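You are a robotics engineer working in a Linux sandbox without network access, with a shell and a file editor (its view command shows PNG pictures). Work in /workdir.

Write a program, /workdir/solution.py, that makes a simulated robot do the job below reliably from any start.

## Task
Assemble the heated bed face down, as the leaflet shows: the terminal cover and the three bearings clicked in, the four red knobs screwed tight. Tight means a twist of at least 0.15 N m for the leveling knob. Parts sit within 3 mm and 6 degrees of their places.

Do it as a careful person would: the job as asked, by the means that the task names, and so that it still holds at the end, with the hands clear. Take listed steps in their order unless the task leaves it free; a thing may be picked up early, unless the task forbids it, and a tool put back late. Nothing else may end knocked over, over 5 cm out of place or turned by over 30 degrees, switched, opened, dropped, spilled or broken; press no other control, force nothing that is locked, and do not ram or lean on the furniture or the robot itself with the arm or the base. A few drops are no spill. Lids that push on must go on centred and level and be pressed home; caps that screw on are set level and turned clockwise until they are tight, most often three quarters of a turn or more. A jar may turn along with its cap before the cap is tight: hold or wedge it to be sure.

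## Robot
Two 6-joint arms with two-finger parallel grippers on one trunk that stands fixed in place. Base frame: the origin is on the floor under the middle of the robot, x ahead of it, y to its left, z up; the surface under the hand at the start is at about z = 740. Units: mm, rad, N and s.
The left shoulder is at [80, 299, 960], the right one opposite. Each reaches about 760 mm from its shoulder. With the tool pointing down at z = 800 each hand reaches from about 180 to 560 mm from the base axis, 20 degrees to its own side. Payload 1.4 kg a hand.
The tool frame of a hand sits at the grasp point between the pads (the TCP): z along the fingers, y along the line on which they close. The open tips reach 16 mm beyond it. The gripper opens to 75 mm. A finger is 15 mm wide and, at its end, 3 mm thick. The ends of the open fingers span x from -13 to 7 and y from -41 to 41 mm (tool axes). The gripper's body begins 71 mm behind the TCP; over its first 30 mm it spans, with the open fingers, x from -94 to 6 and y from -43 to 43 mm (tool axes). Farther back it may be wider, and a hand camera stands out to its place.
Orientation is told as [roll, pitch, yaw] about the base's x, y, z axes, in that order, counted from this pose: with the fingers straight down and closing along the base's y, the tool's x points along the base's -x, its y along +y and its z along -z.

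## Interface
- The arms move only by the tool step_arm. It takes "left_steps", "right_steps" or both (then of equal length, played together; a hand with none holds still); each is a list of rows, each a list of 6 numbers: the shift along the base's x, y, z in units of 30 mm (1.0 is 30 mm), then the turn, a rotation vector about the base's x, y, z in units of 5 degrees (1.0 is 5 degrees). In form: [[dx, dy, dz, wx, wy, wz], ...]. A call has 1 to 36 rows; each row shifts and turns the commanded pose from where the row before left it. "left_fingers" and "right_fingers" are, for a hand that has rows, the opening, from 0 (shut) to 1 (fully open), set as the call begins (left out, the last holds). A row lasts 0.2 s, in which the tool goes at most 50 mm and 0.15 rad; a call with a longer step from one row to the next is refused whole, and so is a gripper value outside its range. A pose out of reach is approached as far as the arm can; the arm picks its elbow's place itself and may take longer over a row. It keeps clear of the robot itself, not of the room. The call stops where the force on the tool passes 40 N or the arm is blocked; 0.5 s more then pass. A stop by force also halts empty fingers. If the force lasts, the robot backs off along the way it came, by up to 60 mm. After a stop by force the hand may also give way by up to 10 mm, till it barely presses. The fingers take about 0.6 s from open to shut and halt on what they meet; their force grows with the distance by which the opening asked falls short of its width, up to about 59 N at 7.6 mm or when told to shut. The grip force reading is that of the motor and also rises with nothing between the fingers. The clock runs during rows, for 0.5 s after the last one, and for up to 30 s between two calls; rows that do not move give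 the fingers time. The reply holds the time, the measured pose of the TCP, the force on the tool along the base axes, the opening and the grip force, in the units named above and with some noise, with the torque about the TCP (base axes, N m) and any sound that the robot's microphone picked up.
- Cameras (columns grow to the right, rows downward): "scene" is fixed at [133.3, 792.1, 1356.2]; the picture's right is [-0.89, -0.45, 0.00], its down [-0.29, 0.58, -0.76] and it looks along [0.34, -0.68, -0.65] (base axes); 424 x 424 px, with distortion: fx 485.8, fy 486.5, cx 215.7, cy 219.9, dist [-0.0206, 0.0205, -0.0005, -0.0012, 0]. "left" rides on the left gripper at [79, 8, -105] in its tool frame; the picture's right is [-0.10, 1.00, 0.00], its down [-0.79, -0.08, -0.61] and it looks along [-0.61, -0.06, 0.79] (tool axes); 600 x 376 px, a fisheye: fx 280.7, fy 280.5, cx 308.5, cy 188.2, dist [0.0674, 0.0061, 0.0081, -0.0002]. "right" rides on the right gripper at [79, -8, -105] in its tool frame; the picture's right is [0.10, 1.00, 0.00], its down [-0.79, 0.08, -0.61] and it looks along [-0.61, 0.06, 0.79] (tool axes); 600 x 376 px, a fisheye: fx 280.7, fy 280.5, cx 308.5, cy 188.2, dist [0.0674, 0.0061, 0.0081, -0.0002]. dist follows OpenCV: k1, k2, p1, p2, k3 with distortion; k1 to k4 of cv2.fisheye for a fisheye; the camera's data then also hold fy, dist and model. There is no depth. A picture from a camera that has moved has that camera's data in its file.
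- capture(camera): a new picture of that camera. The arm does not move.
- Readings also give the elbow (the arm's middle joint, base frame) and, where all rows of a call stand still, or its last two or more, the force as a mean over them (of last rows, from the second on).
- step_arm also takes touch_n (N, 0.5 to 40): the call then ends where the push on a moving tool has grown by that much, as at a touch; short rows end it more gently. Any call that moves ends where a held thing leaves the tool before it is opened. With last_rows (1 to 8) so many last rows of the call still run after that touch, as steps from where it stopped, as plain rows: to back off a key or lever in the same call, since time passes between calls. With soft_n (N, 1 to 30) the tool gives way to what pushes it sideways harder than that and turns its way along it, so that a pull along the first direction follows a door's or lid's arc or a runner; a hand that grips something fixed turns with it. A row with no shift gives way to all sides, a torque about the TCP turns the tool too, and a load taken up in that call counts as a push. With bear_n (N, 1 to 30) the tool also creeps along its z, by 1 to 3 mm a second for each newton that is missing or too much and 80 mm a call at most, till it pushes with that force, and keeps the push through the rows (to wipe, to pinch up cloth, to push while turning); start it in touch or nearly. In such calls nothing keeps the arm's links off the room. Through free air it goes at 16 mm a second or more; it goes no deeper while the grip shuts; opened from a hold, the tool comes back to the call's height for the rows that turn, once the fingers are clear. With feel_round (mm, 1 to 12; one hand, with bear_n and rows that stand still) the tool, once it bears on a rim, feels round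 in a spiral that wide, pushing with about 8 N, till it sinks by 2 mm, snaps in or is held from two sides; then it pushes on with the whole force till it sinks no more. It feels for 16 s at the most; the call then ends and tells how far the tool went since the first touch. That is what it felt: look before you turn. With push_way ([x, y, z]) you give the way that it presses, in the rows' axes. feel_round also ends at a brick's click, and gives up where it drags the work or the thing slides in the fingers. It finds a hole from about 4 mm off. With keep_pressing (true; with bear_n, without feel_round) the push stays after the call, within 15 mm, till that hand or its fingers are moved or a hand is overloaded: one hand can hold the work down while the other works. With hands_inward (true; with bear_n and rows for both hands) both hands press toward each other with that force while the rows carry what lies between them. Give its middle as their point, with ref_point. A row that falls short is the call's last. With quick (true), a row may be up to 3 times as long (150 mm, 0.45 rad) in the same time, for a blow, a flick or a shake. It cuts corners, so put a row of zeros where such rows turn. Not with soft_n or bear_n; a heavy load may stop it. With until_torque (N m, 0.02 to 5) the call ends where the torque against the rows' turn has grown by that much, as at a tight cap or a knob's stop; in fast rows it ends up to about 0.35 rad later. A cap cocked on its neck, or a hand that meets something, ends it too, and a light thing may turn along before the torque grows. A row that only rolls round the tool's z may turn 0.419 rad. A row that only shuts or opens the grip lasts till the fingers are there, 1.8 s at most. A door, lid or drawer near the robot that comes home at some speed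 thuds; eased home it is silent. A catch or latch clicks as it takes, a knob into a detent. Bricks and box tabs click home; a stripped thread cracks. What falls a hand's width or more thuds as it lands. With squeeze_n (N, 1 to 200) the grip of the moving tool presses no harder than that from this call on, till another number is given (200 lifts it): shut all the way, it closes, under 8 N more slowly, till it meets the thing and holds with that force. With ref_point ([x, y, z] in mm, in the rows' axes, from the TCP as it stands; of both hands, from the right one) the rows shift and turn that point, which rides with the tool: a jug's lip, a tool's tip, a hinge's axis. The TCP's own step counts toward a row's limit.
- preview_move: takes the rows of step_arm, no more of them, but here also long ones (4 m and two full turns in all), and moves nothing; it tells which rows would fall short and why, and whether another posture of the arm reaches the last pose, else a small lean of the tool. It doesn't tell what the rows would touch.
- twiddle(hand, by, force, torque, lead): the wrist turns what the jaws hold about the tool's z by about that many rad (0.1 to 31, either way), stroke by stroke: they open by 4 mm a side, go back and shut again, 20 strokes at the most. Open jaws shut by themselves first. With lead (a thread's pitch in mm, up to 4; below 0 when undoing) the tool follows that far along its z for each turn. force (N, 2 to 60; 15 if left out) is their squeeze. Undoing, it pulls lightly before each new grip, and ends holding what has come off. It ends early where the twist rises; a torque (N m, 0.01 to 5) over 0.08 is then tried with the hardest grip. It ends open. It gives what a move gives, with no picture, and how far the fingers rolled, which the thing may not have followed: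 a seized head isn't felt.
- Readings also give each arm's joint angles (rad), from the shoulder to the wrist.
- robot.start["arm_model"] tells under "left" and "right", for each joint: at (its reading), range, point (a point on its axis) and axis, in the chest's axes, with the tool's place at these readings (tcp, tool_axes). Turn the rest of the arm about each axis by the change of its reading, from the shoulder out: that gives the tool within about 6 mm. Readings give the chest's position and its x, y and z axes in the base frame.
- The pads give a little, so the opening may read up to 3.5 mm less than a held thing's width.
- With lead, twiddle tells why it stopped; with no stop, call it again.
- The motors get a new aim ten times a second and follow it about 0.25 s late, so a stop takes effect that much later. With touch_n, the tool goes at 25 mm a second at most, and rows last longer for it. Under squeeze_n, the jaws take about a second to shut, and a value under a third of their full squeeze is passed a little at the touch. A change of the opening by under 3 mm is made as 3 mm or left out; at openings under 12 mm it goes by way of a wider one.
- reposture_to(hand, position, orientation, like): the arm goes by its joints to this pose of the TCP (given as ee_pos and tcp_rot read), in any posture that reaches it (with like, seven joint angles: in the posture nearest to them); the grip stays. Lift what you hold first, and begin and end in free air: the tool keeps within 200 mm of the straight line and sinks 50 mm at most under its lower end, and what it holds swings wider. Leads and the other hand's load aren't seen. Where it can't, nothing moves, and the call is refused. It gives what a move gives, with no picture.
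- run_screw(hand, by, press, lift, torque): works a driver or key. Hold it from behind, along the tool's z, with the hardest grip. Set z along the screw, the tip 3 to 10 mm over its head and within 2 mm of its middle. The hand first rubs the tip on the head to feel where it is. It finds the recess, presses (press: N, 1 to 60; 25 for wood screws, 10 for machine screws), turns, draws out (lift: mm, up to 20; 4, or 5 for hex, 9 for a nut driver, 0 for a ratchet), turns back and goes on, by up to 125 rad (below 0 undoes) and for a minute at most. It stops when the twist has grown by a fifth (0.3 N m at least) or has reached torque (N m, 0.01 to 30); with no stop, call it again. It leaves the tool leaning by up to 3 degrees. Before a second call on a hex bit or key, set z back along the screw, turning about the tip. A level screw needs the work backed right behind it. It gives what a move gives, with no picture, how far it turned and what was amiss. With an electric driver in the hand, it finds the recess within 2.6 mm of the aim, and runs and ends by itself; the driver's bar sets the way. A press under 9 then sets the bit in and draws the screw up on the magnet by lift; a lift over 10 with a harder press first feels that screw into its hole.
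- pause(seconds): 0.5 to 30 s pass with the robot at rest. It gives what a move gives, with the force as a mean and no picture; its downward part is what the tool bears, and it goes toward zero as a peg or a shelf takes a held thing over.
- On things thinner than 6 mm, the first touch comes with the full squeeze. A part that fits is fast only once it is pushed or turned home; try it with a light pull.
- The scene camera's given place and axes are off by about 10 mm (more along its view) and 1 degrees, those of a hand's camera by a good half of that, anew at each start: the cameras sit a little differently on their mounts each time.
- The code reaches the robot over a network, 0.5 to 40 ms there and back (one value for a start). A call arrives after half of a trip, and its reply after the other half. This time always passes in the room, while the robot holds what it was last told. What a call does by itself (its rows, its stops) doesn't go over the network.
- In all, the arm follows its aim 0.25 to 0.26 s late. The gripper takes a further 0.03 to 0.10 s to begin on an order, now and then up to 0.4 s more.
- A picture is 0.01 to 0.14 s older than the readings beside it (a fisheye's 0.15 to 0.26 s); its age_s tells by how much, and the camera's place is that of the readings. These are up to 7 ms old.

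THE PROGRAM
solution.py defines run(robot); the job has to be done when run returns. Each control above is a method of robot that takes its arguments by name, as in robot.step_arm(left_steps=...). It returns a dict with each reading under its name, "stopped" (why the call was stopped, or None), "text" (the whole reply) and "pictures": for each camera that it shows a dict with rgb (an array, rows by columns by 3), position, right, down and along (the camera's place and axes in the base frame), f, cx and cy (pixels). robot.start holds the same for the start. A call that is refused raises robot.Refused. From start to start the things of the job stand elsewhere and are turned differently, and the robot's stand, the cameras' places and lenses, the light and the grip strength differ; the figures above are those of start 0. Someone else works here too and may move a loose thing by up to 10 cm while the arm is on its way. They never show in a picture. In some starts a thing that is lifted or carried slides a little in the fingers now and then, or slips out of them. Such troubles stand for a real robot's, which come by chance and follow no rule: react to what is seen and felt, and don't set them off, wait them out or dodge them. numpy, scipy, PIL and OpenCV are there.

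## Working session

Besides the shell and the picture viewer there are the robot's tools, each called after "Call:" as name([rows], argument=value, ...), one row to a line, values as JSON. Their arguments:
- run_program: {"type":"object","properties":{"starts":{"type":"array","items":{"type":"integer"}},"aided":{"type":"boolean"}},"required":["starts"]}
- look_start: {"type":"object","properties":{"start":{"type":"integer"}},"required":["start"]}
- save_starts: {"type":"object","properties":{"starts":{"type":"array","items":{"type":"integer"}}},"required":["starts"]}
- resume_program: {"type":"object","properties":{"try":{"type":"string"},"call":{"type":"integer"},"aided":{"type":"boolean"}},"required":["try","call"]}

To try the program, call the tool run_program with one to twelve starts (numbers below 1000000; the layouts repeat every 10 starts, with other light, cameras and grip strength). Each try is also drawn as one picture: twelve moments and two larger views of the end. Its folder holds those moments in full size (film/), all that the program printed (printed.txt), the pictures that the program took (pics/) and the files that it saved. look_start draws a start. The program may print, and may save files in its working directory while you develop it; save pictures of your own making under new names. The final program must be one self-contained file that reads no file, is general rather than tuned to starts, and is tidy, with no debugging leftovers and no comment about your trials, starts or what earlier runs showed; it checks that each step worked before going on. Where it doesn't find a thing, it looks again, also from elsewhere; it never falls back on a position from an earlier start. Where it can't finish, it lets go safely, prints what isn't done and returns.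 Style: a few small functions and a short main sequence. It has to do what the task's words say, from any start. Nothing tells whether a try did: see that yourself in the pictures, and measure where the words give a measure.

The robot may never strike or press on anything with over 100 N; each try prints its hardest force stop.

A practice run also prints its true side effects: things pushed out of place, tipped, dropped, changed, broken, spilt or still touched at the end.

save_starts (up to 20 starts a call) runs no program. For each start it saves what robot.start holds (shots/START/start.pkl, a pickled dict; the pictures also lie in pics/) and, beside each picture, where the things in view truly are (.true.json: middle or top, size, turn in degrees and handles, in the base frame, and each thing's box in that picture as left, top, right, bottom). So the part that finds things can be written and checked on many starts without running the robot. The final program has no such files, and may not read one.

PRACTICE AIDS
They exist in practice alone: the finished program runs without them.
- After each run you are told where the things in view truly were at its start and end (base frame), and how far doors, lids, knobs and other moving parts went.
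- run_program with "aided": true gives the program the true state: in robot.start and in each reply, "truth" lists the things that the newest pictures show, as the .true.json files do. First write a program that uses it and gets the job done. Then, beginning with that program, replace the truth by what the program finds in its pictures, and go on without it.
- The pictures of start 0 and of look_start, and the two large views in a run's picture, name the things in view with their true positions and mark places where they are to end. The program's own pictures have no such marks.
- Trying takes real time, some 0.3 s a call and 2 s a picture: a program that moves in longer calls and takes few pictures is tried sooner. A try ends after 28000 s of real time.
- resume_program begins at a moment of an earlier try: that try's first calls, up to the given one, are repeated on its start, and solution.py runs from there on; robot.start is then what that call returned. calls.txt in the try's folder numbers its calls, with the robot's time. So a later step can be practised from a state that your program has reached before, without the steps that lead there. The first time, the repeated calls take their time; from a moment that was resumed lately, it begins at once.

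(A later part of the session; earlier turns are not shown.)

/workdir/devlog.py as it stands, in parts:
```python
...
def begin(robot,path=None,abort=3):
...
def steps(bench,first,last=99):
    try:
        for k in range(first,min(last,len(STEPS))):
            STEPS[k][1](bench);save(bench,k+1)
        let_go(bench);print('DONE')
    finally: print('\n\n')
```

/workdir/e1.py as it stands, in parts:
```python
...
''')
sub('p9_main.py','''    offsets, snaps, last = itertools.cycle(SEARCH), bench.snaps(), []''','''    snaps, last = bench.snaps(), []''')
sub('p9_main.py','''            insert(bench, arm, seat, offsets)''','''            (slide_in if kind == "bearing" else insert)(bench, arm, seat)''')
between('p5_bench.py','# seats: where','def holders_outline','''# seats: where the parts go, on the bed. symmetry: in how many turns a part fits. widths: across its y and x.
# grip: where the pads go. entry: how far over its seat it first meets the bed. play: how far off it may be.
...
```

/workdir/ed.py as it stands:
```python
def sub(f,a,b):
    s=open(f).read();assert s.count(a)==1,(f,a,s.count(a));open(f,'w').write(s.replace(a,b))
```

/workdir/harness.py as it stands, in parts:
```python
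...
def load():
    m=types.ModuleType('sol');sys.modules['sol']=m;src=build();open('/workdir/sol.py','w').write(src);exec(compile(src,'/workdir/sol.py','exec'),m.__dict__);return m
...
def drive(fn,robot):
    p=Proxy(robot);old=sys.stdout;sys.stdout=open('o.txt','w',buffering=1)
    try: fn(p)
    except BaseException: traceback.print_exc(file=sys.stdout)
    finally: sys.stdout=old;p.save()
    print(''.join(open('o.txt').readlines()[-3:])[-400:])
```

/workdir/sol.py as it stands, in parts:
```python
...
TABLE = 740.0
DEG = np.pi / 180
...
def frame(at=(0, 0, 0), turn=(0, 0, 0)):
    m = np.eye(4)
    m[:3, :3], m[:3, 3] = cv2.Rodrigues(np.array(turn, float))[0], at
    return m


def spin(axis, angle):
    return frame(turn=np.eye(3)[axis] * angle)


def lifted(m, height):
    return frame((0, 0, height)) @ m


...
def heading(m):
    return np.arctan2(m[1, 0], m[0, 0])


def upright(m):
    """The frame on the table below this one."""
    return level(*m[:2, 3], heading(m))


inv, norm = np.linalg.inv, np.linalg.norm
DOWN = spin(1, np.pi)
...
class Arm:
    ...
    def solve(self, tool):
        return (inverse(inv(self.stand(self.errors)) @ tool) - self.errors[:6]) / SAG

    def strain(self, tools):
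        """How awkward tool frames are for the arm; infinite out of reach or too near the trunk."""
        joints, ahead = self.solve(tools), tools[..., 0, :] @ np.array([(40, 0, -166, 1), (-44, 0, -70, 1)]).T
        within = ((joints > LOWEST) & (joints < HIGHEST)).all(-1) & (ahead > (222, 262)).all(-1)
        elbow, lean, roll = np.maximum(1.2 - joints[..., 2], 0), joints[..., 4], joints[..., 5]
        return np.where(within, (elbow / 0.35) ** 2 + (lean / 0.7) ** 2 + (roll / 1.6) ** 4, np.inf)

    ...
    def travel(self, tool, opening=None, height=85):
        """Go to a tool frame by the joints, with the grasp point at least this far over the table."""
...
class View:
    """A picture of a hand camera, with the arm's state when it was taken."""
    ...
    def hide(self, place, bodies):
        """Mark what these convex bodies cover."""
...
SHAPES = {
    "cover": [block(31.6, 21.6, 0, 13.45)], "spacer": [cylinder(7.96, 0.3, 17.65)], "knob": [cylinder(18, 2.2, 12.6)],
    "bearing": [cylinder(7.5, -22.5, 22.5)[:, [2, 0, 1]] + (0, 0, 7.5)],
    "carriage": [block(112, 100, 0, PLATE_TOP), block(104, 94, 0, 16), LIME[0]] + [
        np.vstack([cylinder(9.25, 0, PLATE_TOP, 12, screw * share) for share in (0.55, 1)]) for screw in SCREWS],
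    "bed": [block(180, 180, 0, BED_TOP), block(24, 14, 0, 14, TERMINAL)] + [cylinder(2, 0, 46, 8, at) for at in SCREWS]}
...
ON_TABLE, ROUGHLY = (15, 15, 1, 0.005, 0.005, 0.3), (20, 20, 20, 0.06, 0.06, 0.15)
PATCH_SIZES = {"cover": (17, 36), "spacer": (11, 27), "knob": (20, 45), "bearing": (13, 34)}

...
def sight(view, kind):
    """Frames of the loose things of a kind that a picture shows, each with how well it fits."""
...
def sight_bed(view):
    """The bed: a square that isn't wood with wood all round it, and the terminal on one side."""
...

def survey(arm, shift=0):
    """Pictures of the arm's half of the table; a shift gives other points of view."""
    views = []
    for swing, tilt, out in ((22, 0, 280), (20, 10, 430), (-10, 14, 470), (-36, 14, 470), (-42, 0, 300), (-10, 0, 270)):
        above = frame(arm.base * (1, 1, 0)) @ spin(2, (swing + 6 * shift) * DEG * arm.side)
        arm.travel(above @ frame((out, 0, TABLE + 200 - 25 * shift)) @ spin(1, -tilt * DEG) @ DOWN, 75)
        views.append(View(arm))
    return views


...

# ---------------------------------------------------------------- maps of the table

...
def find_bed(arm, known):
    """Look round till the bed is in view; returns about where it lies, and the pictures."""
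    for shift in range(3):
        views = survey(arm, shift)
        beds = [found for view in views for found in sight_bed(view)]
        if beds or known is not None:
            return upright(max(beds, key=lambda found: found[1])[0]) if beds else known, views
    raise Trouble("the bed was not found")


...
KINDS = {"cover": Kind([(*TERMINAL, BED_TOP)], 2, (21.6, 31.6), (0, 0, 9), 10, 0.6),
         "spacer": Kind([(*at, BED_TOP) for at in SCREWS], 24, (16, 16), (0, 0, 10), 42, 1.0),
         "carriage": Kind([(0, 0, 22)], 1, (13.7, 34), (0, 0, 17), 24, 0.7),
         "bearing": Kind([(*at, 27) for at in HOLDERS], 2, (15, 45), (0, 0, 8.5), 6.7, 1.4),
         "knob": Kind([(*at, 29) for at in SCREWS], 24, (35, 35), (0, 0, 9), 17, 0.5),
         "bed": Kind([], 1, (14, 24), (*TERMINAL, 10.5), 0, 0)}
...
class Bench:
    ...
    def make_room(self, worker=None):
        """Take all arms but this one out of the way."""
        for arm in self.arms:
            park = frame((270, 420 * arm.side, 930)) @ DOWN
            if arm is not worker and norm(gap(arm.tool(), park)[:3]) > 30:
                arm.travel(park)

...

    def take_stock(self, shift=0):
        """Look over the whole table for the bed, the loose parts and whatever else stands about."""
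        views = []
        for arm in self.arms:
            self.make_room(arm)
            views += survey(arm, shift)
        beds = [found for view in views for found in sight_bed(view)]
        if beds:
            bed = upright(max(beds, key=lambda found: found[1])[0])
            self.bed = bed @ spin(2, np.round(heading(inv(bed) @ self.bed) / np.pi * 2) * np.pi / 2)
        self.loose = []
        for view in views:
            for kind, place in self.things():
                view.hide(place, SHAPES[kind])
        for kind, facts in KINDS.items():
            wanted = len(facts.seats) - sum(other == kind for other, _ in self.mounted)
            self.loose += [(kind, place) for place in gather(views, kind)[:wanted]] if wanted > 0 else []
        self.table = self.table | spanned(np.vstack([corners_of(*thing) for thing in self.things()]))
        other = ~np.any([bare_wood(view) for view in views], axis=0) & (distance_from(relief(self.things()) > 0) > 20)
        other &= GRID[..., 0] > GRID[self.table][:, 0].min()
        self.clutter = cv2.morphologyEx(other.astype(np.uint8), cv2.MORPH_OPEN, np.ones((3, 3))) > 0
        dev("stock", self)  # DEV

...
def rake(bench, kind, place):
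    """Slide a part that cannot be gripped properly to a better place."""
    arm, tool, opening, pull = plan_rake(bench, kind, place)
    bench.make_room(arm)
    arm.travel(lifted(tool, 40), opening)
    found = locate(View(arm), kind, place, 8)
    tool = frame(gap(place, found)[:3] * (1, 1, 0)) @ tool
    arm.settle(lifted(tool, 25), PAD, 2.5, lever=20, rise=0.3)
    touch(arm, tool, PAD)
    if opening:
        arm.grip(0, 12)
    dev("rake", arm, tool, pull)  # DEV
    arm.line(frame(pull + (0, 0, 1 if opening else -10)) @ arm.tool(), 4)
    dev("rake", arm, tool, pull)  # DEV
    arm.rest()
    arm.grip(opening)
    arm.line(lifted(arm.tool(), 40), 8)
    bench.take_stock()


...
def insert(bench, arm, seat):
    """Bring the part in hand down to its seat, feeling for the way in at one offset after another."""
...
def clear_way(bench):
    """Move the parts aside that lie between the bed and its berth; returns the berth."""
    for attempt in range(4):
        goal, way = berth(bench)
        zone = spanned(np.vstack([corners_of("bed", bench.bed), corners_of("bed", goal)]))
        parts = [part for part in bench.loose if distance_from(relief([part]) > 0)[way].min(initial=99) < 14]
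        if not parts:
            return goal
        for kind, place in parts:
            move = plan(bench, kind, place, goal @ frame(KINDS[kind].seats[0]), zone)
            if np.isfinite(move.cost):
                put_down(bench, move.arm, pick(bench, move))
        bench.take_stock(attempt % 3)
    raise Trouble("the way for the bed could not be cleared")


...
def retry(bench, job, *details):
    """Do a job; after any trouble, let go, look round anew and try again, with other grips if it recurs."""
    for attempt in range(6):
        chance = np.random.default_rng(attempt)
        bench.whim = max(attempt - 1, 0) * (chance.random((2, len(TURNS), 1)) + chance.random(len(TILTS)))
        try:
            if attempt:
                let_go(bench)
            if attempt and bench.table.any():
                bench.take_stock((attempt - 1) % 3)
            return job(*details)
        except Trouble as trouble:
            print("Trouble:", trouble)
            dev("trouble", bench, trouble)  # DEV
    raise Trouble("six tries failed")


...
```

```bash
cd /workdir && cut -c1-135 runs/056_start53/o.txt | grep -v "locate\|hold\| load " | head -70
```

```text
state 055_start53/step5.pkl
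645 MOVE bearing left cost 0.5 tilt 10 roll 38 w15 [529. 231.] -> [391.  -5. 768.] t 786 real 499
661   look [-0.1,2.6,1.3,-0.,-0.,0.3] 0.77 608
663   look [0.1,-0.4,0.7,0.,-0.1,0.1] 0.78 939
668   look [-0.2,-0.3,0.6,0.1,-0.1,-0.] 0.76 931
668   miss [0.51 0.08] h 4.2 -0.6,-0.3,-0.1]
671  DAB 0 0 5.3 F[-4, 3, 5] T0.01 w13.9/36 dq[0, 43, -1, 3, 0, 2]  
672  seated [-0.5,1.6,3.,-8.2,-0.,-0.7] F[0, 0, 1] T0.0 w13.9/36 dq[7, 6, -8, 30, 10, 0]  
673  seated [-0.9,1.8,1.9,-8.1,0.1,-0.7] F[-5, 3, 3] T0.01 w13.9/36 dq[7, 39, -8, 31, 10, 0]  
677   look [0.2,0.,0.7,0.,-0.,-0.2] 0.85 410
677   floor 0.00 T[399, 1, 774] y-91 t0
684   press 10 [-0.1  0.3 -0.8] F[0, -1, 8] T0.03 w5.5/0 dq[-1, 54, 30, 27, 9, 2]  
685   press 14 [-1.   0.1 -1.7] F[2, -2, 15] T-0.01 w5.5/0 dq[1, 75, 43, 39, 14, 2]  snap
703  RAKE left tilt 46 roll 13 [699. 105. 742.] [-36. -18.   0.] F[-5, 2, 5] T0.01 w13.9/12 dq[0, 46, 0, 9, -4, 2]  
704  RAKE left tilt 46 roll 15 [670.  90. 744.] [-36. -18.   0.] F[8, -2, 0] T-0.02 w13.9/12 dq[-6, -6, 6, 21, -3, 2]  
733 stock bed [426.  -4.] -91 be[687,86] be[692,-24] kn[413,-333] kn[565,-459] kn[463,-422] kn[483,-503]
733 MOVE bearing left cost 10.8 tilt 46 roll 11 w15 [687.  86.] -> [ 436. -148.  740.] t 980 real 602
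758 MOVE bearing right cost 1.3 tilt 13 roll -48 w15 [ 438. -150.] -> [462. -33. 767.] t 1007 real 625
770   look [0.5,-1.3,1.6,0.,0.1,-0.2] 0.78 319
772   look [0.9,-0.7,1.4,0.,0.,-0.2] 0.72 597
775   look [-0.4,0.3,1.5,0.,0.,-0.] 0.67 546
775   miss [-0.24 -0.36] h 3.5 -0.,-0.1,0.3]
778  DAB 0 0 6.5 F[-8, -4, 4] T0.03 w13.7/36 dq[0, 44, -2, 3, 0, -2]  
779  seated [-0.8,-0.8,2.,7.7,0.,1.2] F[0, 0, -1] T0.04 w13.7/35 dq[-8, 0, 3, 17, -15, -3]  
781  seated [-1.3,-0.7,0.3,7.8,0.2,1.2] F[-7, -2, 5] T-0.03 w13.7/36 dq[-8, 46, 3, 18, -17, -2]  
785   look [0.7,1.4,1.2,0.,-0.,0.3] 0.93 884
785   floor 0.00 T[471, -29, 774] y89 t15
790   press 10 [-1.5 -1.3 -2.2] F[5, 3, 11] T-0.02 w5.3/0 dq[0, 58, 32, 30, -16, -1]  
791   press 14 [-2.2 -1.3 -3.1] F[2, 1, 12] T0.01 w5.3/0 dq[-1, 80, 46, 39, -22, -2]  
792   press 18 [-2.9 -2.2 -4.3] F[-2, -2, 14] T-0.02 w5.3/0 dq[0, 101, 59, 49, -28, -3]  
793   press 22 [-3.8 -2.3 -5.4] F[0, -1, 20] T0.02 w5.3/0 dq[-1, 124, 71, 62, -35, -2]  snap
818  RAKE right tilt 50 roll -12 [708. -16. 745.] [-32. -73.   0.] F[-2, -1, 6] T-0.03 w45.8/14 dq[-1, 41, 13, 66, 7, -2]  
819  RAKE right tilt 50 roll -8 [680. -83. 749.] [-32. -73.   0.] F[5, 2, -1] T0.0 w45.8/14 dq[-4, -6, 5, 26, -7, -1]  
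849 stock bed [429.  -6.] -91 be[677,-85] kn[565,-459] kn[413,-333] kn[462,-422] kn[483,-503]
849 MOVE bearing right cost 11.6 tilt 46 roll -7 w45 [677. -85.] -> [436. 140. 740.] t 1175 real 734
871 MOVE bearing left cost 1.5 tilt 13 roll -20 w15 [435. 141.] -> [466.  22. 767.] t 1182 real 755
886   look [-3.2,1.9,0.8,-0.,0.,0.5] 0.79 257
888   look [1.,2.1,1.5,-0.,-0.,-0.] 0.71 530
895   look [-0.5,-0.6,2.,-0.,0.,-0.1] 0.67 455
895   miss [-0.05  1.25] h 4.5 0.5,-0.6,-0.5]
897   look [0.2,0.2,2.,-0.,0.,0.] 0.71 476
897   miss [-0.4   0.18] h 4.3 0.2,-0.5,-0.8]
900  DAB 0 0 7.1 F[-7, 4, 3] T0.01 w13.9/43 dq[1, 39, -1, 7, -2, 0]  
901  seated [-0.8,0.,0.9,-7.3,-0.1,-1.4] F[-1, -1, -1] T0.0 w13.9/42 dq[9, 1, 0, 22, 13, -1]  
903  seated [-1.4,0.3,-0.7,-7.2,0.,-1.4] F[-4, 0, 5] T0.04 w13.9/43 dq[10, 47, 0, 22, 13, -1]  
907   look [0.4,-1.3,1.,0.,0.1,-0.1] 0.88 866
907   floor 0.00 T[471, 28, 774] y89 t0
913   press 10 [-1.9  1.2 -2.1] F[5, -3, 10] T0.02 w5.8/0 dq[0, 57, 33, 24, 15, 1]  
914   press 14 [-2.8  1.6 -3.2] F[1, -1, 14] T-0.06 w5.8/0 dq[1, 80, 45, 34, 20, 1]  
915   press 18 [-3.   1.9 -4. ] F[2, -2, 16] T-0.02 w5.8/0 dq[1, 102, 58, 45, 26, 1]  
916   press 22 [-4.2  3.  -5.6] F[2, -1, 19] T-0.05 w5.8/0 dq[0, 124, 68, 54, 32, 2]  snap
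918 == step 6 t 1270 real 831
DONE
```

```bash
cd /workdir && cat >> ed.py <<'E'
def between(f,a,b,new):
    s=open(f).read();i=s.index(a);j=s.index(b,i) if b else len(s);open(f,'w').write(s[:i]+new+s[j:])
E
cat > e2.py <<'E'
from ed import *
between('p3_things.py','def survey(','# ---------------------------------------------------------------- maps','''def survey(arm, roll):
    """Pictures of the arm's half of the table; a roll of the hand gives other points of view."""
    views = []
    for swing, tilt, out in ((22, 0, 280), (20, 10, 430), (-10, 14, 470), (-36, 14, 470), (-42, 0, 300), (-10, 0, 270)):
        above = frame(arm.base * (1, 1, 0)) @ spin(2, swing * DEG * arm.side) @ frame((out + 70 * abs(roll), 0, TABLE))
        arm.travel(lifted(above, 200 - 30 * abs(roll)) @ spin(1, -tilt * DEG) @ spin(2, roll * arm.side) @ DOWN, 75)
        views.append(View(arm))
    return views


def gather(views, kind):
    """Where these pictures show things of a kind, and how surely; the surest first."""
    seen = [(place, 400 * share / norm(place[:3, 3] - view.camera[:3, 3]))
            for view in views for place, share in sight(view, kind)]
    things = []
    for place, weight in sorted(seen, key=lambda pair: -pair[1]):
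        same = [thing for thing in things if norm(thing[0][:2, 3] - place[:2, 3]) < 18]
        if same:
            same[0][1] += weight
        else:
            things.append([upright(place), weight])
    return sorted(things, key=lambda thing: -thing[1])


''')
sub('p3_things.py','''PATCH_SIZES = {''','''SURVEY_ROLLS = (0, -0.9, 0.9)
PATCH_SIZES = {''')
between('p5_bench.py','    def take_stock(','        self.table = self.table |','''    def missing(self, kind):
        return len(KINDS[kind].seats) - sum(other == kind for other, _ in self.mounted)

    def look_round(self, roll):
        """Take pictures of the whole table, place the bed by them and mask it out."""
        views = []
        for arm in self.arms:
            self.make_room(arm)
            views += survey(arm, roll)
        beds = [found for view in views for found in sight_bed(view)]
        if beds:
            bed = upright(max(beds, key=lambda found: found[1])[0])
            self.bed = bed @ spin(2, np.round(heading(inv(bed) @ self.bed) / np.pi * 2) * np.pi / 2)
        self.loose = []
        for view, (kind, place) in itertools.product(views, self.things()):
            view.hide(place, SHAPES[kind])
        return views

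    def take_stock(self):
        """Find the loose parts and whatever else stands about; while a part is unsure, look again from elsewhere."""
        views = []
        for roll in SURVEY_ROLLS:
            views += self.look_round(roll)
            parts = [(kind, *found) for kind in filter(self.missing, KINDS)
                     for found in gather(views, kind)[:self.missing(kind)]]
            if sum(weight > 1 for _, _, weight in parts) == sum(map(self.missing, KINDS)):
                break
        self.loose = [(kind, place) for kind, place, _ in parts]
        dev("weights", [round(weight, 1) for _, _, weight in parts], roll)  # DEV
''')
sub('p4_calib.py','''    for shift in range(3):
        views = survey(arm, shift)''','''    for roll in SURVEY_ROLLS:
        views = survey(arm, roll)''')
sub('p9_main.py','    for attempt in range(4):\n        goal, way','    for _ in range(4):\n        goal, way')
sub('p9_main.py','bench.take_stock(attempt % 3)','bench.take_stock()')
sub('p9_main.py','bench.take_stock((attempt - 1) % 3)','bench.take_stock()')
E
python e2.py; cat > t59.py <<'E'
import harness;S=harness.load()
from sol import *
import pickle
b,k,c=pickle.load(open(f'runs/055_start53/step5.pkl','rb'))
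for arm in b.arms:
  for roll in SURVEY_ROLLS:
    o=[]
    for swing, tilt, out in ((22, 0, 280), (20, 10, 430), (-10, 14, 470), (-36, 14, 470), (-42, 0, 300), (-10, 0, 270)):
        above = frame(arm.base * (1, 1, 0)) @ spin(2, swing * DEG * arm.side) @ frame((out + 70 * abs(roll), 0, TABLE))
        t=lifted(above, 200 - 30 * abs(roll)) @ spin(1, -tilt * DEG) @ spin(2, roll * arm.side) @ DOWN
        o.append('%.1f/%.2f/%.2f'%(arm.strain(t),*arm.solve(t)[2:4]))
    print(arm.name,roll,o)
E
python t59.py
```

```text
left 0 ['0.0/1.75/1.16', '0.1/1.10/1.19', '0.8/0.89/1.20', '0.8/0.89/1.20', '0.0/1.65/1.18', '0.0/1.79/1.15']
left -0.9 ['0.1/1.59/1.11', '1.7/0.76/1.27', 'inf/0.24/1.44', 'inf/0.24/1.44', '0.1/1.48/1.15', '0.1/1.65/1.10']
left 0.9 ['0.1/1.59/1.11', '1.7/0.76/1.27', 'inf/0.24/1.44', 'inf/0.24/1.44', '0.1/1.48/1.15', '0.1/1.65/1.10']
right 0 ['0.0/1.75/1.14', '0.1/1.10/1.17', '0.9/0.87/1.20', '1.0/0.85/1.21', '0.0/1.63/1.17', '0.0/1.78/1.14']
right -0.9 ['0.1/1.59/1.10', '1.7/0.76/1.25', 'inf/0.24/1.43', 'inf/0.24/1.42', '0.1/1.45/1.14', '0.1/1.63/1.09']
right 0.9 ['0.1/1.60/1.10', '1.6/0.77/1.25', 'inf/0.24/1.43', 'inf/0.24/1.42', '0.1/1.46/1.14', '0.1/1.64/1.09']
```

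```bash
cd /workdir && python - <<'E'
from ed import *
between('p3_things.py','        above = frame(arm.base * (1, 1, 0)) @ spin(2, swing','        views.append(View(arm))','''        above = frame(arm.base * (1, 1, 0)) @ spin(2, swing * DEG * arm.side)
        place = above @ frame((out + 60 * abs(roll), 0, TABLE + 200 - 30 * abs(roll)))
        arm.travel(place @ spin(1, -tilt * DEG - 0.2 * abs(roll)) @ spin(2, roll * arm.side) @ DOWN, 75)
''')
E
cat > t59.py <<'E'
import harness;S=harness.load()
from sol import *
import pickle
b,k,c=pickle.load(open(f'runs/055_start53/step5.pkl','rb'))
S.View=lambda a:None
for arm in b.arms:
  for roll in SURVEY_ROLLS:
    o=[]
    arm.travel=lambda t,op:o.append('%.1f/%.2f/%.2f'%(arm.strain(t),*arm.solve(t)[2:4]))
    survey(arm,roll)
    print(arm.name,roll,o)
E
python t59.py
cat > solution.py <<'E'
import sys
sys.path.insert(0,'/workdir')
import os
os.environ['OMP_NUM_THREADS']='1'
import harness
S=harness.load()
from devlog import *
def main(robot):
    bench,k=begin(robot,abort=6)
    steps(bench,k)
def run(robot): harness.drive(main,robot)
E
cp solution.py dev_full.py
df -h /workdir | tail -1; du -sh runs
```

```text
left 0 ['0.0/1.75/1.16', '0.1/1.10/1.19', '0.8/0.89/1.20', '0.8/0.89/1.20', '0.0/1.65/1.18', '0.0/1.79/1.15']
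left -0.9 ['0.1/1.85/0.87', '0.1/1.27/0.86', '0.2/1.10/0.84', '0.2/1.10/0.84', '0.1/1.75/0.89', '0.1/1.89/0.87']
left 0.9 ['0.1/1.85/0.87', '0.1/1.27/0.86', '0.2/1.10/0.84', '0.2/1.10/0.84', '0.1/1.75/0.89', '0.1/1.89/0.87']
right 0 ['0.0/1.75/1.14', '0.1/1.10/1.17', '0.9/0.87/1.20', '1.0/0.85/1.21', '0.0/1.63/1.17', '0.0/1.78/1.14']
right -0.9 ['0.1/1.85/0.86', '0.1/1.27/0.84', '0.2/1.08/0.84', '0.2/1.07/0.84', '0.1/1.73/0.89', '0.1/1.88/0.86']
right 0.9 ['0.1/1.85/0.86', '0.1/1.28/0.84', '0.2/1.09/0.83', '0.2/1.07/0.84', '0.1/1.74/0.88', '0.1/1.88/0.85']
/dev/vda        252G  9.2G   72G  12% /
6.8G	runs
```

Call:
run_program(starts=[60,61,62,63,74,65,76,67,68,69,73,84], aided=true)

```text
start 60: the program ran to its end; ended at 2137 s after 1223 calls; force stops 0; side effects: none; picture: runs/057_start60/film.png
truly, at the start (base frame, mm): heated bed middle [470.0, 100.0, 763.0], turned -90.0 degrees; silicone spacer middle [638.0, 140.0, 749.0], turned -167.0 degrees; silicone spacer middle [310.0, 474.0, 749.0], turned 56.0 degrees; silicone spacer middle [471.0, 228.0, 749.0], turned -121.0 degrees; silicone spacer middle [309.0, 434.0, 749.0], turned 115.0 degrees; bed carriage middle [441.0, -232.0, 752.0], turned -83.0 degrees; terminal cover middle [523.0, 428.0, 747.0], turned 69.0 degrees; linear bearing middle [402.0, 329.0, 747.0], turned -77.0 degrees; linear bearing middle [315.0, 232.0, 747.0], turned -21.0 degrees; linear bearing middle [602.0, 303.0, 747.0], turned -72.0 degrees; leveling knob middle [331.0, 20.0, 746.0], turned 42.0 degrees; leveling knob middle [534.0, -90.0, 746.0], turned 155.0 degrees; leveling knob middle [459.0, -67.0, 746.0], turned 168.0 degrees; leveling knob middle [296.0, -202.0, 746.0], turned -168.0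 degrees; bearing rest middle [505.0, 310.0, 748.0], turned -90.0 degrees
truly, at the end (base frame, mm): heated bed middle [405.0, -6.0, 763.0], turned -92.0 degrees; silicone spacer middle [482.0, 67.0, 753.0], turned -166.0 degrees; silicone spacer middle [327.0, -77.0, 753.0], turned -36.0 degrees; silicone spacer middle [478.0, -83.0, 753.0], turned -160.0 degrees; silicone spacer middle [333.0, 72.0, 753.0], turned 42.0 degrees; bed carriage middle [405.0, -5.0, 774.0], turned -92.0 degrees; terminal cover middle [480.0, -9.0, 751.0], turned 88.0 degrees; linear bearing middle [369.0, -4.0, 775.0], turned -92.0 degrees; linear bearing middle [440.0, -34.0, 775.0], turned -92.0 degrees; linear bearing middle [442.0, 22.0, 775.0], turned -92.0 degrees; leveling knob middle [477.0, -84.0, 771.0], turned -23.0 degrees; leveling knob middle [327.0, -78.0, 771.0], turned 151.0 degrees; leveling knob middle [483.0, 66.0, 771.0], turned 152.0 degrees; leveling knob middle [333.0, 72.0, 771.0], turned -165.0 degrees; bearing rest middle [505.0, 310.0, 748.0], turned -90.0 degrees

start 61: the program ran to its end; ended at 2304 s after 1395 calls; force stops 0; side effects: none; picture: runs/057_start61/film.png
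truly, at the start (base frame, mm): heated bed middle [540.0, -9.0, 763.0], turned 77.0 degrees; silicone spacer middle [607.0, 400.0, 749.0], turned -14.0 degrees; silicone spacer middle [358.0, -14.0, 749.0], turned 17.0 degrees; silicone spacer middle [600.0, 344.0, 749.0], turned 135.0 degrees; silicone spacer middle [573.0, 306.0, 749.0], turned 19.0 degrees; bed carriage middle [579.0, -224.0, 752.0], turned -90.0 degrees; terminal cover middle [395.0, 58.0, 747.0], turned 84.0 degrees; linear bearing middle [374.0, 162.0, 747.0], turned -106.0 degrees; linear bearing middle [445.0, 144.0, 747.0], turned -135.0 degrees; linear bearing middle [369.0, 236.0, 747.0], turned -62.0 degrees; leveling knob middle [345.0, -361.0, 746.0], turned -176.0 degrees; leveling knob middle [601.0, -388.0, 746.0], turned 51.0 degrees; leveling knob middle [409.0, -329.0, 746.0], turned 164.0 degrees; leveling knob middle [419.0, -441.0, 746.0], turned -25.0 degrees; bearing rest middle [555.0, 210.0, 748.0], turned -90.0 degrees
truly, at the end (base frame, mm): heated bed middle [437.0, 6.0, 763.0], turned 90.0 degrees; silicone spacer middle [512.0, 81.0, 753.0], turned -51.0 degrees; silicone spacer middle [362.0, -70.0, 753.0], turned 19.0 degrees; silicone spacer middle [511.0, -70.0, 753.0], turned 88.0 degrees; silicone spacer middle [362.0, 82.0, 753.0], turned -26.0 degrees; bed carriage middle [437.0, 6.0, 774.0], turned 90.0 degrees; terminal cover middle [362.0, 6.0, 751.0], turned 89.0 degrees; linear bearing middle [401.0, 35.0, 775.0], turned -90.0 degrees; linear bearing middle [473.0, 6.0, 775.0], turned 90.0 degrees; linear bearing middle [400.0, -21.0, 775.0], turned -90.0 degrees; leveling knob middle [362.0, 81.0, 771.0], turned -148.0 degrees; leveling knob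 middle [512.0, 80.0, 771.0], turned 83.0 degrees; leveling knob middle [362.0, -69.0, 771.0], turned -175.0 degrees; leveling knob middle [512.0, -70.0, 771.0], turned 0.0 degrees; bearing rest middle [555.0, 210.0, 748.0], turned -90.0 degrees

start 62: the program ran to its end; ended at 2431 s after 1439 calls; force stops 0; side effects: none; picture: runs/057_start62/film.png
truly, at the start (base frame, mm): heated bed middle [491.0, -29.0, 763.0], turned 98.0 degrees; silicone spacer middle [372.0, 509.0, 749.0], turned -85.0 degrees; silicone spacer middle [299.0, 209.0, 749.0], turned -88.0 degrees; silicone spacer middle [359.0, 83.0, 749.0], turned -148.0 degrees; silicone spacer middle [307.0, 264.0, 749.0], turned -77.0 degrees; bed carriage middle [529.0, -297.0, 752.0], turned 86.0 degrees; terminal cover middle [707.0, 310.0, 747.0], turned -122.0 degrees; linear bearing middle [442.0, 404.0, 747.0], turned -148.0 degrees; linear bearing middle [396.0, 146.0, 747.0], turned 75.0 degrees; linear bearing middle [563.0, 153.0, 747.0], turned -155.0 degrees; leveling knob middle [352.0, -35.0, 746.0], turned 91.0 degrees; leveling knob middle [421.0, -466.0, 746.0], turned -44.0 degrees; leveling knob middle [332.0, -407.0, 746.0], turned -25.0 degrees; leveling knob middle [371.0, -304.0, 746.0], turned -35.0 degrees; bearing rest middle [505.0, 260.0, 748.0], turned -90.0 degrees; leaflet middle [739.0, -7.0, 873.0], turned -90.0 degrees
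truly, at the end (base frame, mm): heated bed middle [433.0, -5.0, 763.0], turned 87.0 degrees; silicone spacer middle [511.0, 67.0, 753.0], turned -146.0 degrees; silicone spacer middle [354.0, -75.0, 753.0], turned -129.0 degrees; silicone spacer middle [503.0, -83.0, 753.0], turned -172.0 degrees; silicone spacer middle [362.0, 75.0, 753.0], turned -109.0 degrees; bed carriage middle [432.0, -4.0, 774.0], turned 87.0 degrees; terminal cover middle [358.0, -1.0, 751.0], turned -94.0 degrees; linear bearing middle [395.0, -30.0, 775.0], turned 88.0 degrees; linear bearing middle [397.0, 25.0, 775.0], turned 87.0 degrees; linear bearing middle [468.0, -6.0, 775.0], turned 87.0 degrees; leveling knob middle [511.0, 67.0, 771.0], turned 107.0 degrees; leveling knob middle [504.0, -83.0, 771.0], turned -18.0 degrees; leveling knob middle [354.0, -76.0, 771.0], turned -4.0 degrees; leveling knob middle [361.0, 74.0, 771.0], turned -12.0 degrees; bearing rest middle [505.0, 260.0, 748.0], turned -90.0 degrees

start 63: the program ran to its end; ended at 3059 s after 1852 calls; force stops 0; side effects: none; picture: runs/057_start63/film.png
truly, at the start (base frame, mm): heated bed middle [572.0, -37.0, 763.0], turned -82.0 degrees; silicone spacer middle [421.0, 130.0, 749.0], turned -67.0 degrees; silicone spacer middle [467.0, 146.0, 749.0], turned -139.0 degrees; silicone spacer middle [414.0, 12.0, 749.0], turned 19.0 degrees; silicone spacer middle [432.0, -44.0, 749.0], turned -24.0 degrees; bed carriage middle [579.0, -269.0, 752.0], turned 77.0 degrees; terminal cover middle [421.0, -97.0, 747.0], turned -122.0 degrees; linear bearing middle [722.0, 110.0, 747.0], turned -3.0 degrees; linear bearing middle [536.0, 235.0, 747.0], turned 32.0 degrees;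 linear bearing middle [699.0, -14.0, 747.0], turned 98.0 degrees; leveling knob middle [574.0, -452.0, 746.0], turned -16.0 degrees; leveling knob middle [473.0, -416.0, 746.0], turned 126.0 degrees; leveling knob middle [493.0, -496.0, 746.0], turned -53.0 degrees; leveling knob middle [424.0, -329.0, 746.0], turned 91.0 degrees; bearing rest middle [605.0, 160.0, 748.0], turned -90.0 degrees
truly, at the end (base frame, mm): heated bed middle [434.0, 0.0, 763.0], turned -92.0 degrees; silicone spacer middle [362.0, 78.0, 753.0], turned -82.0 degrees; silicone spacer middle [511.0, 73.0, 753.0], turned -152.0 degrees; silicone spacer middle [506.0, -78.0, 753.0], turned 3.0 degrees; silicone spacer middle [356.0, -73.0, 753.0], turned -29.0 degrees; bed carriage middle [433.0, 0.0, 774.0], turned -92.0 degrees; terminal cover middle [509.0, -3.0, 751.0], turned -91.0 degrees; linear bearing middle [468.0, -29.0, 775.0], turned -92.0 degrees; linear bearing middle [397.0, 2.0, 775.0], turned -92.0 degrees; linear bearing middle [470.0, 27.0, 775.0], turned 88.0 degrees; leveling knob middle [511.0, 72.0, 771.0], turned 15.0 degrees; leveling knob middle [361.0, 78.0, 771.0], turned 166.0 degrees; leveling knob middle [506.0, -78.0, 771.0], turned -29.0 degrees; leveling knob middle [356.0, -72.0, 771.0], turned 106.0 degrees

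start 74: the program ran to its end; ended at 2368 s after 1342 calls; force stops 0; side effects: none; picture: runs/057_start74/film.png
truly, at the start (base frame, mm): heated bed middle [545.0, -29.0, 763.0], turned -90.0 degrees; silicone spacer middle [411.0, 218.0, 749.0], turned 41.0 degrees; silicone spacer middle [463.0, 98.0, 749.0], turned 13.0 degrees; silicone spacer middle [493.0, 144.0, 749.0], turned -36.0 degrees; silicone spacer middle [425.0, 179.0, 749.0], turned 24.0 degrees; bed carriage middle [546.0, -289.0, 752.0], turned -111.0 degrees; terminal cover middle [372.0, 282.0, 747.0], turned -175.0 degrees; linear bearing middle [436.0, 325.0, 747.0], turned 43.0 degrees; linear bearing middle [652.0, 112.0, 747.0], turned -121.0 degrees; linear bearing middle [675.0, -65.0, 747.0], turned -78.0 degrees; leveling knob middle [379.0, -347.0, 746.0], turned -132.0 degrees; leveling knob middle [381.0, -275.0, 746.0], turned -170.0 degrees; leveling knob middle [392.0, -66.0, 746.0], turned 36.0 degrees; leveling knob middle [390.0, -141.0, 746.0], turned 136.0 degrees; bearing rest middle [555.0, 210.0, 748.0], turned -90.0 degrees
truly, at the end (base frame, mm): heated bed middle [436.0, 1.0, 763.0], turned -93.0 degrees; silicone spacer middle [515.0, 73.0, 753.0], turned 25.0 degrees; silicone spacer middle [507.0, -78.0, 753.0], turned -8.0 degrees; silicone spacer middle [365.0, 80.0, 753.0], turned -101.0 degrees; silicone spacer middle [358.0, -69.0, 753.0], turned -8.0 degrees; bed carriage middle [436.0, 2.0, 774.0], turned -93.0 degrees; terminal cover middle [511.0, -3.0, 751.0], turned -94.0 degrees; linear bearing middle [400.0, 4.0, 775.0], turned -93.0 degrees; linear bearing middle [471.0, -28.0, 775.0], turned 87.0 degrees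; linear bearing middle [474.0, 28.0, 775.0], turned -93.0 degrees; leveling knob middle [358.0, -70.0, 771.0], turned -122.0 degrees; leveling knob middle [508.0, -78.0, 771.0], turned -173.0 degrees; leveling knob middle [365.0, 80.0, 771.0], turned 29.0 degrees; leveling knob middle [515.0, 72.0, 771.0], turned 128.0 degrees; bearing rest middle [555.0, 210.0, 748.0], turned -90.0 degrees

start 65: the program ran to its end; ended at 2274 s after 1386 calls; force stops 0; side effects: none; picture: runs/057_start65/film.png
truly, at the start (base frame, mm): heated bed middle [487.0, 27.0, 763.0], turned -87.0 degrees; silicone spacer middle [634.0, 118.0, 749.0], turned -51.0 degrees; silicone spacer middle [568.0, 282.0, 749.0], turned 52.0 degrees; silicone spacer middle [481.0, 307.0, 749.0], turned -106.0 degrees; silicone spacer middle [647.0, 284.0, 749.0], turned 2.0 degrees; bed carriage middle [556.0, -353.0, 752.0], turned 92.0 degrees; terminal cover middle [427.0, 198.0, 747.0], turned -153.0 degrees; linear bearing middle [412.0, 311.0, 747.0], turned 4.0 degrees; linear bearing middle [675.0, -40.0, 747.0], turned -145.0 degrees; linear bearing middle [521.0, 352.0, 747.0], turned -25.0 degrees; leveling knob middle [360.0, -392.0, 746.0], turned 80.0 degrees; leveling knob middle [424.0, -507.0, 746.0], turned 31.0 degrees; leveling knob middle [547.0, -120.0, 746.0], turned -63.0 degrees; leveling knob middle [366.0, -302.0, 746.0], turned -163.0 degrees; bearing rest middle [555.0, 210.0, 748.0], turned -90.0 degrees
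truly, at the end (base frame, mm): heated bed middle [426.0, -7.0, 763.0], turned -91.0 degrees; silicone spacer middle [501.0, 67.0, 753.0], turned -54.0 degrees; silicone spacer middle [500.0, -82.0, 753.0], turned -6.0 degrees; silicone spacer middle [349.0, -81.0, 753.0], turned -155.0 degrees; silicone spacer middle [351.0, 69.0, 753.0], turned -34.0 degrees; bed carriage middle [425.0, -7.0, 774.0], turned -91.0 degrees; terminal cover middle [501.0, -8.0, 751.0], turned -91.0 degrees; linear bearing middle [389.0, -7.0, 775.0], turned -90.0 degrees; linear bearing middle [461.0, 20.0, 775.0], turned -91.0 degrees; linear bearing middle [461.0, -36.0, 775.0], turned -91.0 degrees; leveling knob middle [351.0, 69.0, 771.0], turned 110.0 degrees; leveling knob middle [350.0, -81.0, 771.0], turned 49.0 degrees; leveling knob middle [500.0, -83.0, 771.0], turned -84.0 degrees; leveling knob middle [501.0, 67.0, 771.0], turned -141.0 degrees; bearing rest middle [555.0, 210.0, 748.0], turned -90.0 degrees

start 76: the program ran to its end; ended at 2079 s after 1177 calls; force stops 0; side effects: none; picture: runs/057_start76/film.png
truly, at the start (base frame, mm): heated bed middle [470.0, 50.0, 763.0], turned -90.0 degrees; silicone spacer middle [641.0, 74.0, 749.0], turned -131.0 degrees; silicone spacer middle [665.0, 220.0, 749.0], turned -114.0 degrees; silicone spacer middle [309.0, 322.0, 749.0], turned 127.0 degrees; silicone spacer middle [436.0, 326.0, 749.0], turned 76.0 degrees; bed carriage middle [538.0, -144.0, 752.0], turned 2.0 degrees; terminal cover middle [312.0, 162.0, 747.0], turned -20.0 degrees; linear bearing middle [628.0, 156.0, 747.0], turned -142.0 degrees; linear bearing middle [379.0, 214.0, 747.0], turned 7.0 degrees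; linear bearing middle [513.0, 404.0, 747.0], turned -2.0 degrees; leveling knob middle [312.0, 7.0, 746.0], turned -138.0 degrees; leveling knob middle [319.0, -106.0, 746.0], turned -41.0 degrees; leveling knob middle [401.0, -214.0, 746.0], turned 31.0 degrees; leveling knob middle [544.0, -339.0, 746.0], turned 66.0 degrees; bearing rest middle [505.0, 260.0, 748.0], turned -90.0 degrees
truly, at the end (base frame, mm): heated bed middle [425.0, 43.0, 763.0], turned -88.0 degrees; silicone spacer middle [497.0, 121.0, 753.0], turned -115.0 degrees; silicone spacer middle [348.0, 116.0, 753.0], turned -150.0 degrees; silicone spacer middle [503.0, -29.0, 753.0], turned 38.0 degrees; silicone spacer middle [353.0, -34.0, 753.0], turned -12.0 degrees; bed carriage middle [424.0, 44.0, 774.0], turned -88.0 degrees; terminal cover middle [500.0, 45.0, 751.0], turned 91.0 degrees; linear bearing middle [460.0, 73.0, 775.0], turned -88.0 degrees; linear bearing middle [389.0, 43.0, 775.0], turned -88.0 degrees; linear bearing middle [461.0, 17.0, 775.0], turned -88.0 degrees; leveling knob middle [502.0, -30.0, 771.0], turned 167.0 degrees; leveling knob middle [498.0, 120.0, 771.0], turned -45.0 degrees; leveling knob middle [348.0, 116.0, 771.0], turned 52.0 degrees; leveling knob middle [352.0, -34.0, 771.0], turned 81.0 degrees; bearing rest middle [505.0, 260.0, 748.0], turned -90.0 degrees

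start 67: the program ran to its end; ended at 2062 s after 1172 calls; force stops 0; side effects: none; picture: runs/057_start67/film.png
truly, at the start (base frame, mm): heated bed middle [443.0, -16.0, 763.0], turned 178.0 degrees; silicone spacer middle [437.0, 234.0, 749.0], turned -150.0 degrees; silicone spacer middle [500.0, 264.0, 749.0], turned 34.0 degrees; silicone spacer middle [388.0, 221.0, 749.0], turned -48.0 degrees; silicone spacer middle [366.0, 275.0, 749.0], turned 81.0 degrees; bed carriage middle [458.0, -311.0, 752.0], turned 93.0 degrees; terminal cover middle [376.0, 132.0, 747.0], turned 19.0 degrees; linear bearing middle [585.0, 59.0, 747.0], turned 95.0 degrees; linear bearing middle [629.0, 125.0, 747.0], turned -100.0 degrees; linear bearing middle [637.0, 214.0, 747.0], turned -89.0 degrees; leveling knob middle [579.0, -35.0, 746.0], turned -91.0 degrees; leveling knob middle [292.0, -70.0, 746.0], turned -11.0 degrees; leveling knob middle [326.0, -226.0, 746.0], turned 143.0 degrees; leveling knob middle [368.0, -481.0, 746.0], turned -21.0 degrees; bearing rest middle [505.0, 160.0, 748.0], turned -90.0 degrees
truly, at the end (base frame, mm): heated bed middle [424.0, -12.0, 763.0], turned 176.0 degrees; silicone spacer middle [344.0, -81.0, 753.0], turned 158.0 degrees; silicone spacer middle [353.0, 69.0, 753.0], turned -27.0 degrees; silicone spacer middle [493.0, -91.0, 753.0], turned -87.0 degrees; silicone spacer middle [503.0, 60.0, 753.0], turned 47.0 degrees; bed carriage middle [423.0, -12.0, 774.0], turned 176.0 degrees; terminal cover middle [419.0, -86.0, 751.0], turned -4.0 degrees; linear bearing middle [393.0, -46.0, 775.0], turned -4.0 degrees; linear bearing middle [449.0, -49.0, 775.0], turned 177.0 degrees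; linear bearing middle [425.0, 24.0, 775.0], turned -3.0 degrees; leveling knob middle [344.0, -82.0, 771.0], turned -104.0 degrees; leveling knob middle [503.0, 59.0, 771.0], turned -28.0 degrees; leveling knob middle [354.0, 68.0, 771.0], turned 143.0 degrees; leveling knob middle [494.0, -91.0, 771.0], turned -1.0 degrees; bearing rest middle [505.0, 160.0, 748.0], turned -90.0 degrees

start 68: the program ran to its end; ended at 2294 s after 1315 calls; force stops 0; side effects: none; picture: runs/057_start68/film.png
truly, at the start (base frame, mm): heated bed middle [568.0, -71.0, 763.0], turned 18.0 degrees; silicone spacer middle [414.0, -269.0, 749.0], turned -28.0 degrees; silicone spacer middle [399.0, 18.0, 749.0], turned -81.0 degrees; silicone spacer middle [666.0, 153.0, 749.0], turned -147.0 degrees; silicone spacer middle [556.0, 262.0, 749.0], turned -85.0 degrees; bed carriage middle [574.0, -303.0, 752.0], turned 96.0 degrees; terminal cover middle [423.0, 248.0, 747.0], turned 98.0 degrees; linear bearing middle [416.0, 125.0, 747.0], turned -31.0 degrees; linear bearing middle [527.0, 311.0, 747.0], turned 128.0 degrees; linear bearing middle [668.0, 92.0, 747.0], turned -110.0 degrees; leveling knob middle [402.0, -211.0, 746.0], turned 20.0 degrees; leveling knob middle [390.0, -323.0, 746.0], turned 11.0 degrees; leveling knob middle [432.0, -537.0, 746.0], turned 6.0 degrees; leveling knob middle [372.0, -392.0, 746.0], turned 129.0 degrees; bearing rest middle [555.0, 160.0, 748.0], turned -90.0 degrees
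truly, at the end (base frame, mm): heated bed middle [438.0, -9.0, 763.0], turned -2.0 degrees; silicone spacer middle [360.0, -82.0, 753.0], turned 0.0 degrees; silicone spacer middle [511.0, -87.0, 753.0], turned -111.0 degrees; silicone spacer middle [515.0, 63.0, 753.0], turned -155.0 degrees; silicone spacer middle [365.0, 69.0, 753.0], turned -100.0 degrees; bed carriage middle [437.0, -8.0, 774.0], turned -2.0 degrees; terminal cover middle [441.0, 66.0, 751.0], turned -3.0 degrees; linear bearing middle [436.0, -44.0, 775.0], turned -2.0 degrees; linear bearing middle [411.0, 29.0, 775.0], turned 177.0 degrees; linear bearing middle [467.0, 27.0, 775.0], turned -2.0 degrees; leveling knob middle [366.0, 69.0, 771.0], turned 19.0 degrees; leveling knob middle [516.0, 63.0, 771.0], turned 31.0 degrees; leveling knob middle [510.0, -87.0, 771.0], turned 30.0 degrees; leveling knob middle [360.0, -81.0, 771.0], turned 165.0 degrees; bearing rest middle [555.0, 160.0, 748.0], turned -90.0 degrees

start 69: the program ran to its end; ended at 2182 s after 1272 calls; force stops 0; side effects: none; picture: runs/057_start69/film.png
truly, at the start (base frame, mm): heated bed middle [489.0, -45.0, 763.0], turned 101.0 degrees; silicone spacer middle [541.0, 341.0, 749.0], turned -161.0 degrees; silicone spacer middle [298.0, -14.0, 749.0], turned -160.0 degrees; silicone spacer middle [406.0, 257.0, 749.0], turned 162.0 degrees; silicone spacer middle [448.0, 284.0, 749.0], turned 43.0 degrees; bed carriage middle [508.0, -361.0, 752.0], turned 7.0 degrees; terminal cover middle [453.0, 240.0, 747.0], turned 81.0 degrees; linear bearing middle [330.0, 158.0, 747.0], turned -127.0 degrees; linear bearing middle [591.0, 153.0, 747.0], turned -68.0 degrees; linear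 bearing middle [409.0, 110.0, 747.0], turned -60.0 degrees; leveling knob middle [320.0, 44.0, 746.0], turned -151.0 degrees; leveling knob middle [388.0, -220.0, 746.0], turned -5.0 degrees; leveling knob middle [304.0, -124.0, 746.0], turned 59.0 degrees; leveling knob middle [452.0, -541.0, 746.0], turned 22.0 degrees; bearing rest middle [505.0, 160.0, 748.0], turned -90.0 degrees
truly, at the end (base frame, mm): heated bed middle [423.0, -18.0, 763.0], turned 89.0 degrees; silicone spacer middle [349.0, 59.0, 753.0], turned 155.0 degrees; silicone spacer middle [497.0, -95.0, 753.0], turned 173.0 degrees; silicone spacer middle [500.0, 55.0, 753.0], turned 154.0 degrees; silicone spacer middle [347.0, -91.0, 753.0], turned -6.0 degrees; bed carriage middle [423.0, -18.0, 774.0], turned 89.0 degrees; terminal cover middle [348.0, -17.0, 751.0], turned 89.0 degrees; linear bearing middle [459.0, -18.0, 775.0], turned -91.0 degrees; linear bearing middle [387.0, 11.0, 775.0], turned -91.0 degrees; linear bearing middle [386.0, -45.0, 775.0], turned -91.0 degrees; leveling knob middle [500.0, 55.0, 771.0], turned -160.0 degrees; leveling knob middle [347.0, -92.0, 771.0], turned -14.0 degrees; leveling knob middle [497.0, -95.0, 771.0], turned 20.0 degrees; leveling knob middle [350.0, 58.0, 771.0], turned 72.0 degrees; bearing rest middle [505.0, 160.0, 748.0], turned -90.0 degrees

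start 73: the program ran to its end; ended at 2573 s after 1496 calls; force stops 0; side effects: none; picture: runs/057_start73/film.png
truly, at the start (base frame, mm): heated bed middle [572.0, -37.0, 763.0], turned -82.0 degrees; silicone spacer middle [421.0, 130.0, 749.0], turned -67.0 degrees; silicone spacer middle [467.0, 146.0, 749.0], turned -139.0 degrees; silicone spacer middle [414.0, 12.0, 749.0], turned 19.0 degrees; silicone spacer middle [432.0, -44.0, 749.0], turned -24.0 degrees; bed carriage middle [579.0, -269.0, 752.0], turned 77.0 degrees; terminal cover middle [421.0, -97.0, 747.0], turned -122.0 degrees; linear bearing middle [722.0, 110.0, 747.0], turned -3.0 degrees; linear bearing middle [536.0, 235.0, 747.0], turned 32.0 degrees; linear bearing middle [699.0, -14.0, 747.0], turned 98.0 degrees; leveling knob middle [574.0, -452.0, 746.0], turned -16.0 degrees; leveling knob middle [473.0, -416.0, 746.0], turned 126.0 degrees; leveling knob middle [493.0, -496.0, 746.0], turned -53.0 degrees; leveling knob middle [424.0, -329.0, 746.0], turned 91.0 degrees
truly, at the end (base frame, mm): heated bed middle [436.0, 1.0, 763.0], turned -93.0 degrees; silicone spacer middle [364.0, 80.0, 753.0], turned -88.0 degrees; silicone spacer middle [514.0, 73.0, 753.0], turned -153.0 degrees; silicone spacer middle [508.0, -78.0, 753.0], turned -2.0 degrees; silicone spacer middle [358.0, -71.0, 753.0], turned -16.0 degrees; bed carriage middle [436.0, 1.0, 774.0], turned -93.0 degrees; terminal cover middle [511.0, -3.0, 751.0], turned -92.0 degrees; linear bearing middle [470.0, -29.0, 775.0], turned 87.0 degrees; linear bearing middle [400.0, 2.0, 775.0], turned -93.0 degrees; linear bearing middle [473.0, 27.0, 775.0], turned 87.0 degrees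; leveling knob middle [508.0, -77.0, 771.0], turned -9.0 degrees; leveling knob middle [365.0, 79.0, 771.0], turned 167.0 degrees; leveling knob middle [515.0, 72.0, 771.0], turned -15.0 degrees; leveling knob middle [358.0, -71.0, 771.0], turned 92.0 degrees

start 84: the program ran to its end; ended at 2273 s after 1329 calls; force stops 0; side effects: none; picture: runs/057_start84/film.png
truly, at the start (base frame, mm): heated bed middle [545.0, -28.0, 763.0], turned -90.0 degrees; silicone spacer middle [411.0, 218.0, 749.0], turned 41.0 degrees; silicone spacer middle [463.0, 98.0, 749.0], turned 13.0 degrees; silicone spacer middle [492.0, 144.0, 749.0], turned -36.0 degrees; silicone spacer middle [425.0, 179.0, 749.0], turned 24.0 degrees; bed carriage middle [546.0, -289.0, 752.0], turned -111.0 degrees; terminal cover middle [372.0, 283.0, 747.0], turned -175.0 degrees; linear bearing middle [436.0, 325.0, 747.0], turned 43.0 degrees; linear bearing middle [651.0, 112.0, 747.0], turned -121.0 degrees; linear bearing middle [675.0, -64.0, 747.0], turned -78.0 degrees; leveling knob middle [379.0, -347.0, 746.0], turned -131.0 degrees; leveling knob middle [381.0, -275.0, 746.0], turned -170.0 degrees; leveling knob middle [392.0, -66.0, 746.0], turned 36.0 degrees; leveling knob middle [390.0, -141.0, 746.0], turned 136.0 degrees; bearing rest middle [555.0, 210.0, 748.0], turned -90.0 degrees
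truly, at the end (base frame, mm): heated bed middle [431.0, 5.0, 763.0], turned -92.0 degrees; silicone spacer middle [359.0, 83.0, 753.0], turned 9.0 degrees; silicone spacer middle [503.0, -73.0, 753.0], turned -5.0 degrees; silicone spacer middle [353.0, -67.0, 753.0], turned -67.0 degrees; silicone spacer middle [508.0, 77.0, 753.0], turned 23.0 degrees; bed carriage middle [431.0, 5.0, 774.0], turned -92.0 degrees; terminal cover middle [506.0, 2.0, 751.0], turned -93.0 degrees; linear bearing middle [395.0, 7.0, 775.0], turned -92.0 degrees; linear bearing middle [466.0, -24.0, 775.0], turned 88.0 degrees; linear bearing middle [468.0, 32.0, 775.0], turned -92.0 degrees; leveling knob middle [359.0, 82.0, 771.0], turned -90.0 degrees; leveling knob middle [503.0, -73.0, 771.0], turned -177.0 degrees; leveling knob middle [353.0, -67.0, 771.0], turned 4.0 degrees; leveling knob middle [509.0, 77.0, 771.0], turned 130.0 degrees; bearing rest middle [555.0, 210.0, 748.0], turned -90.0 degrees
```

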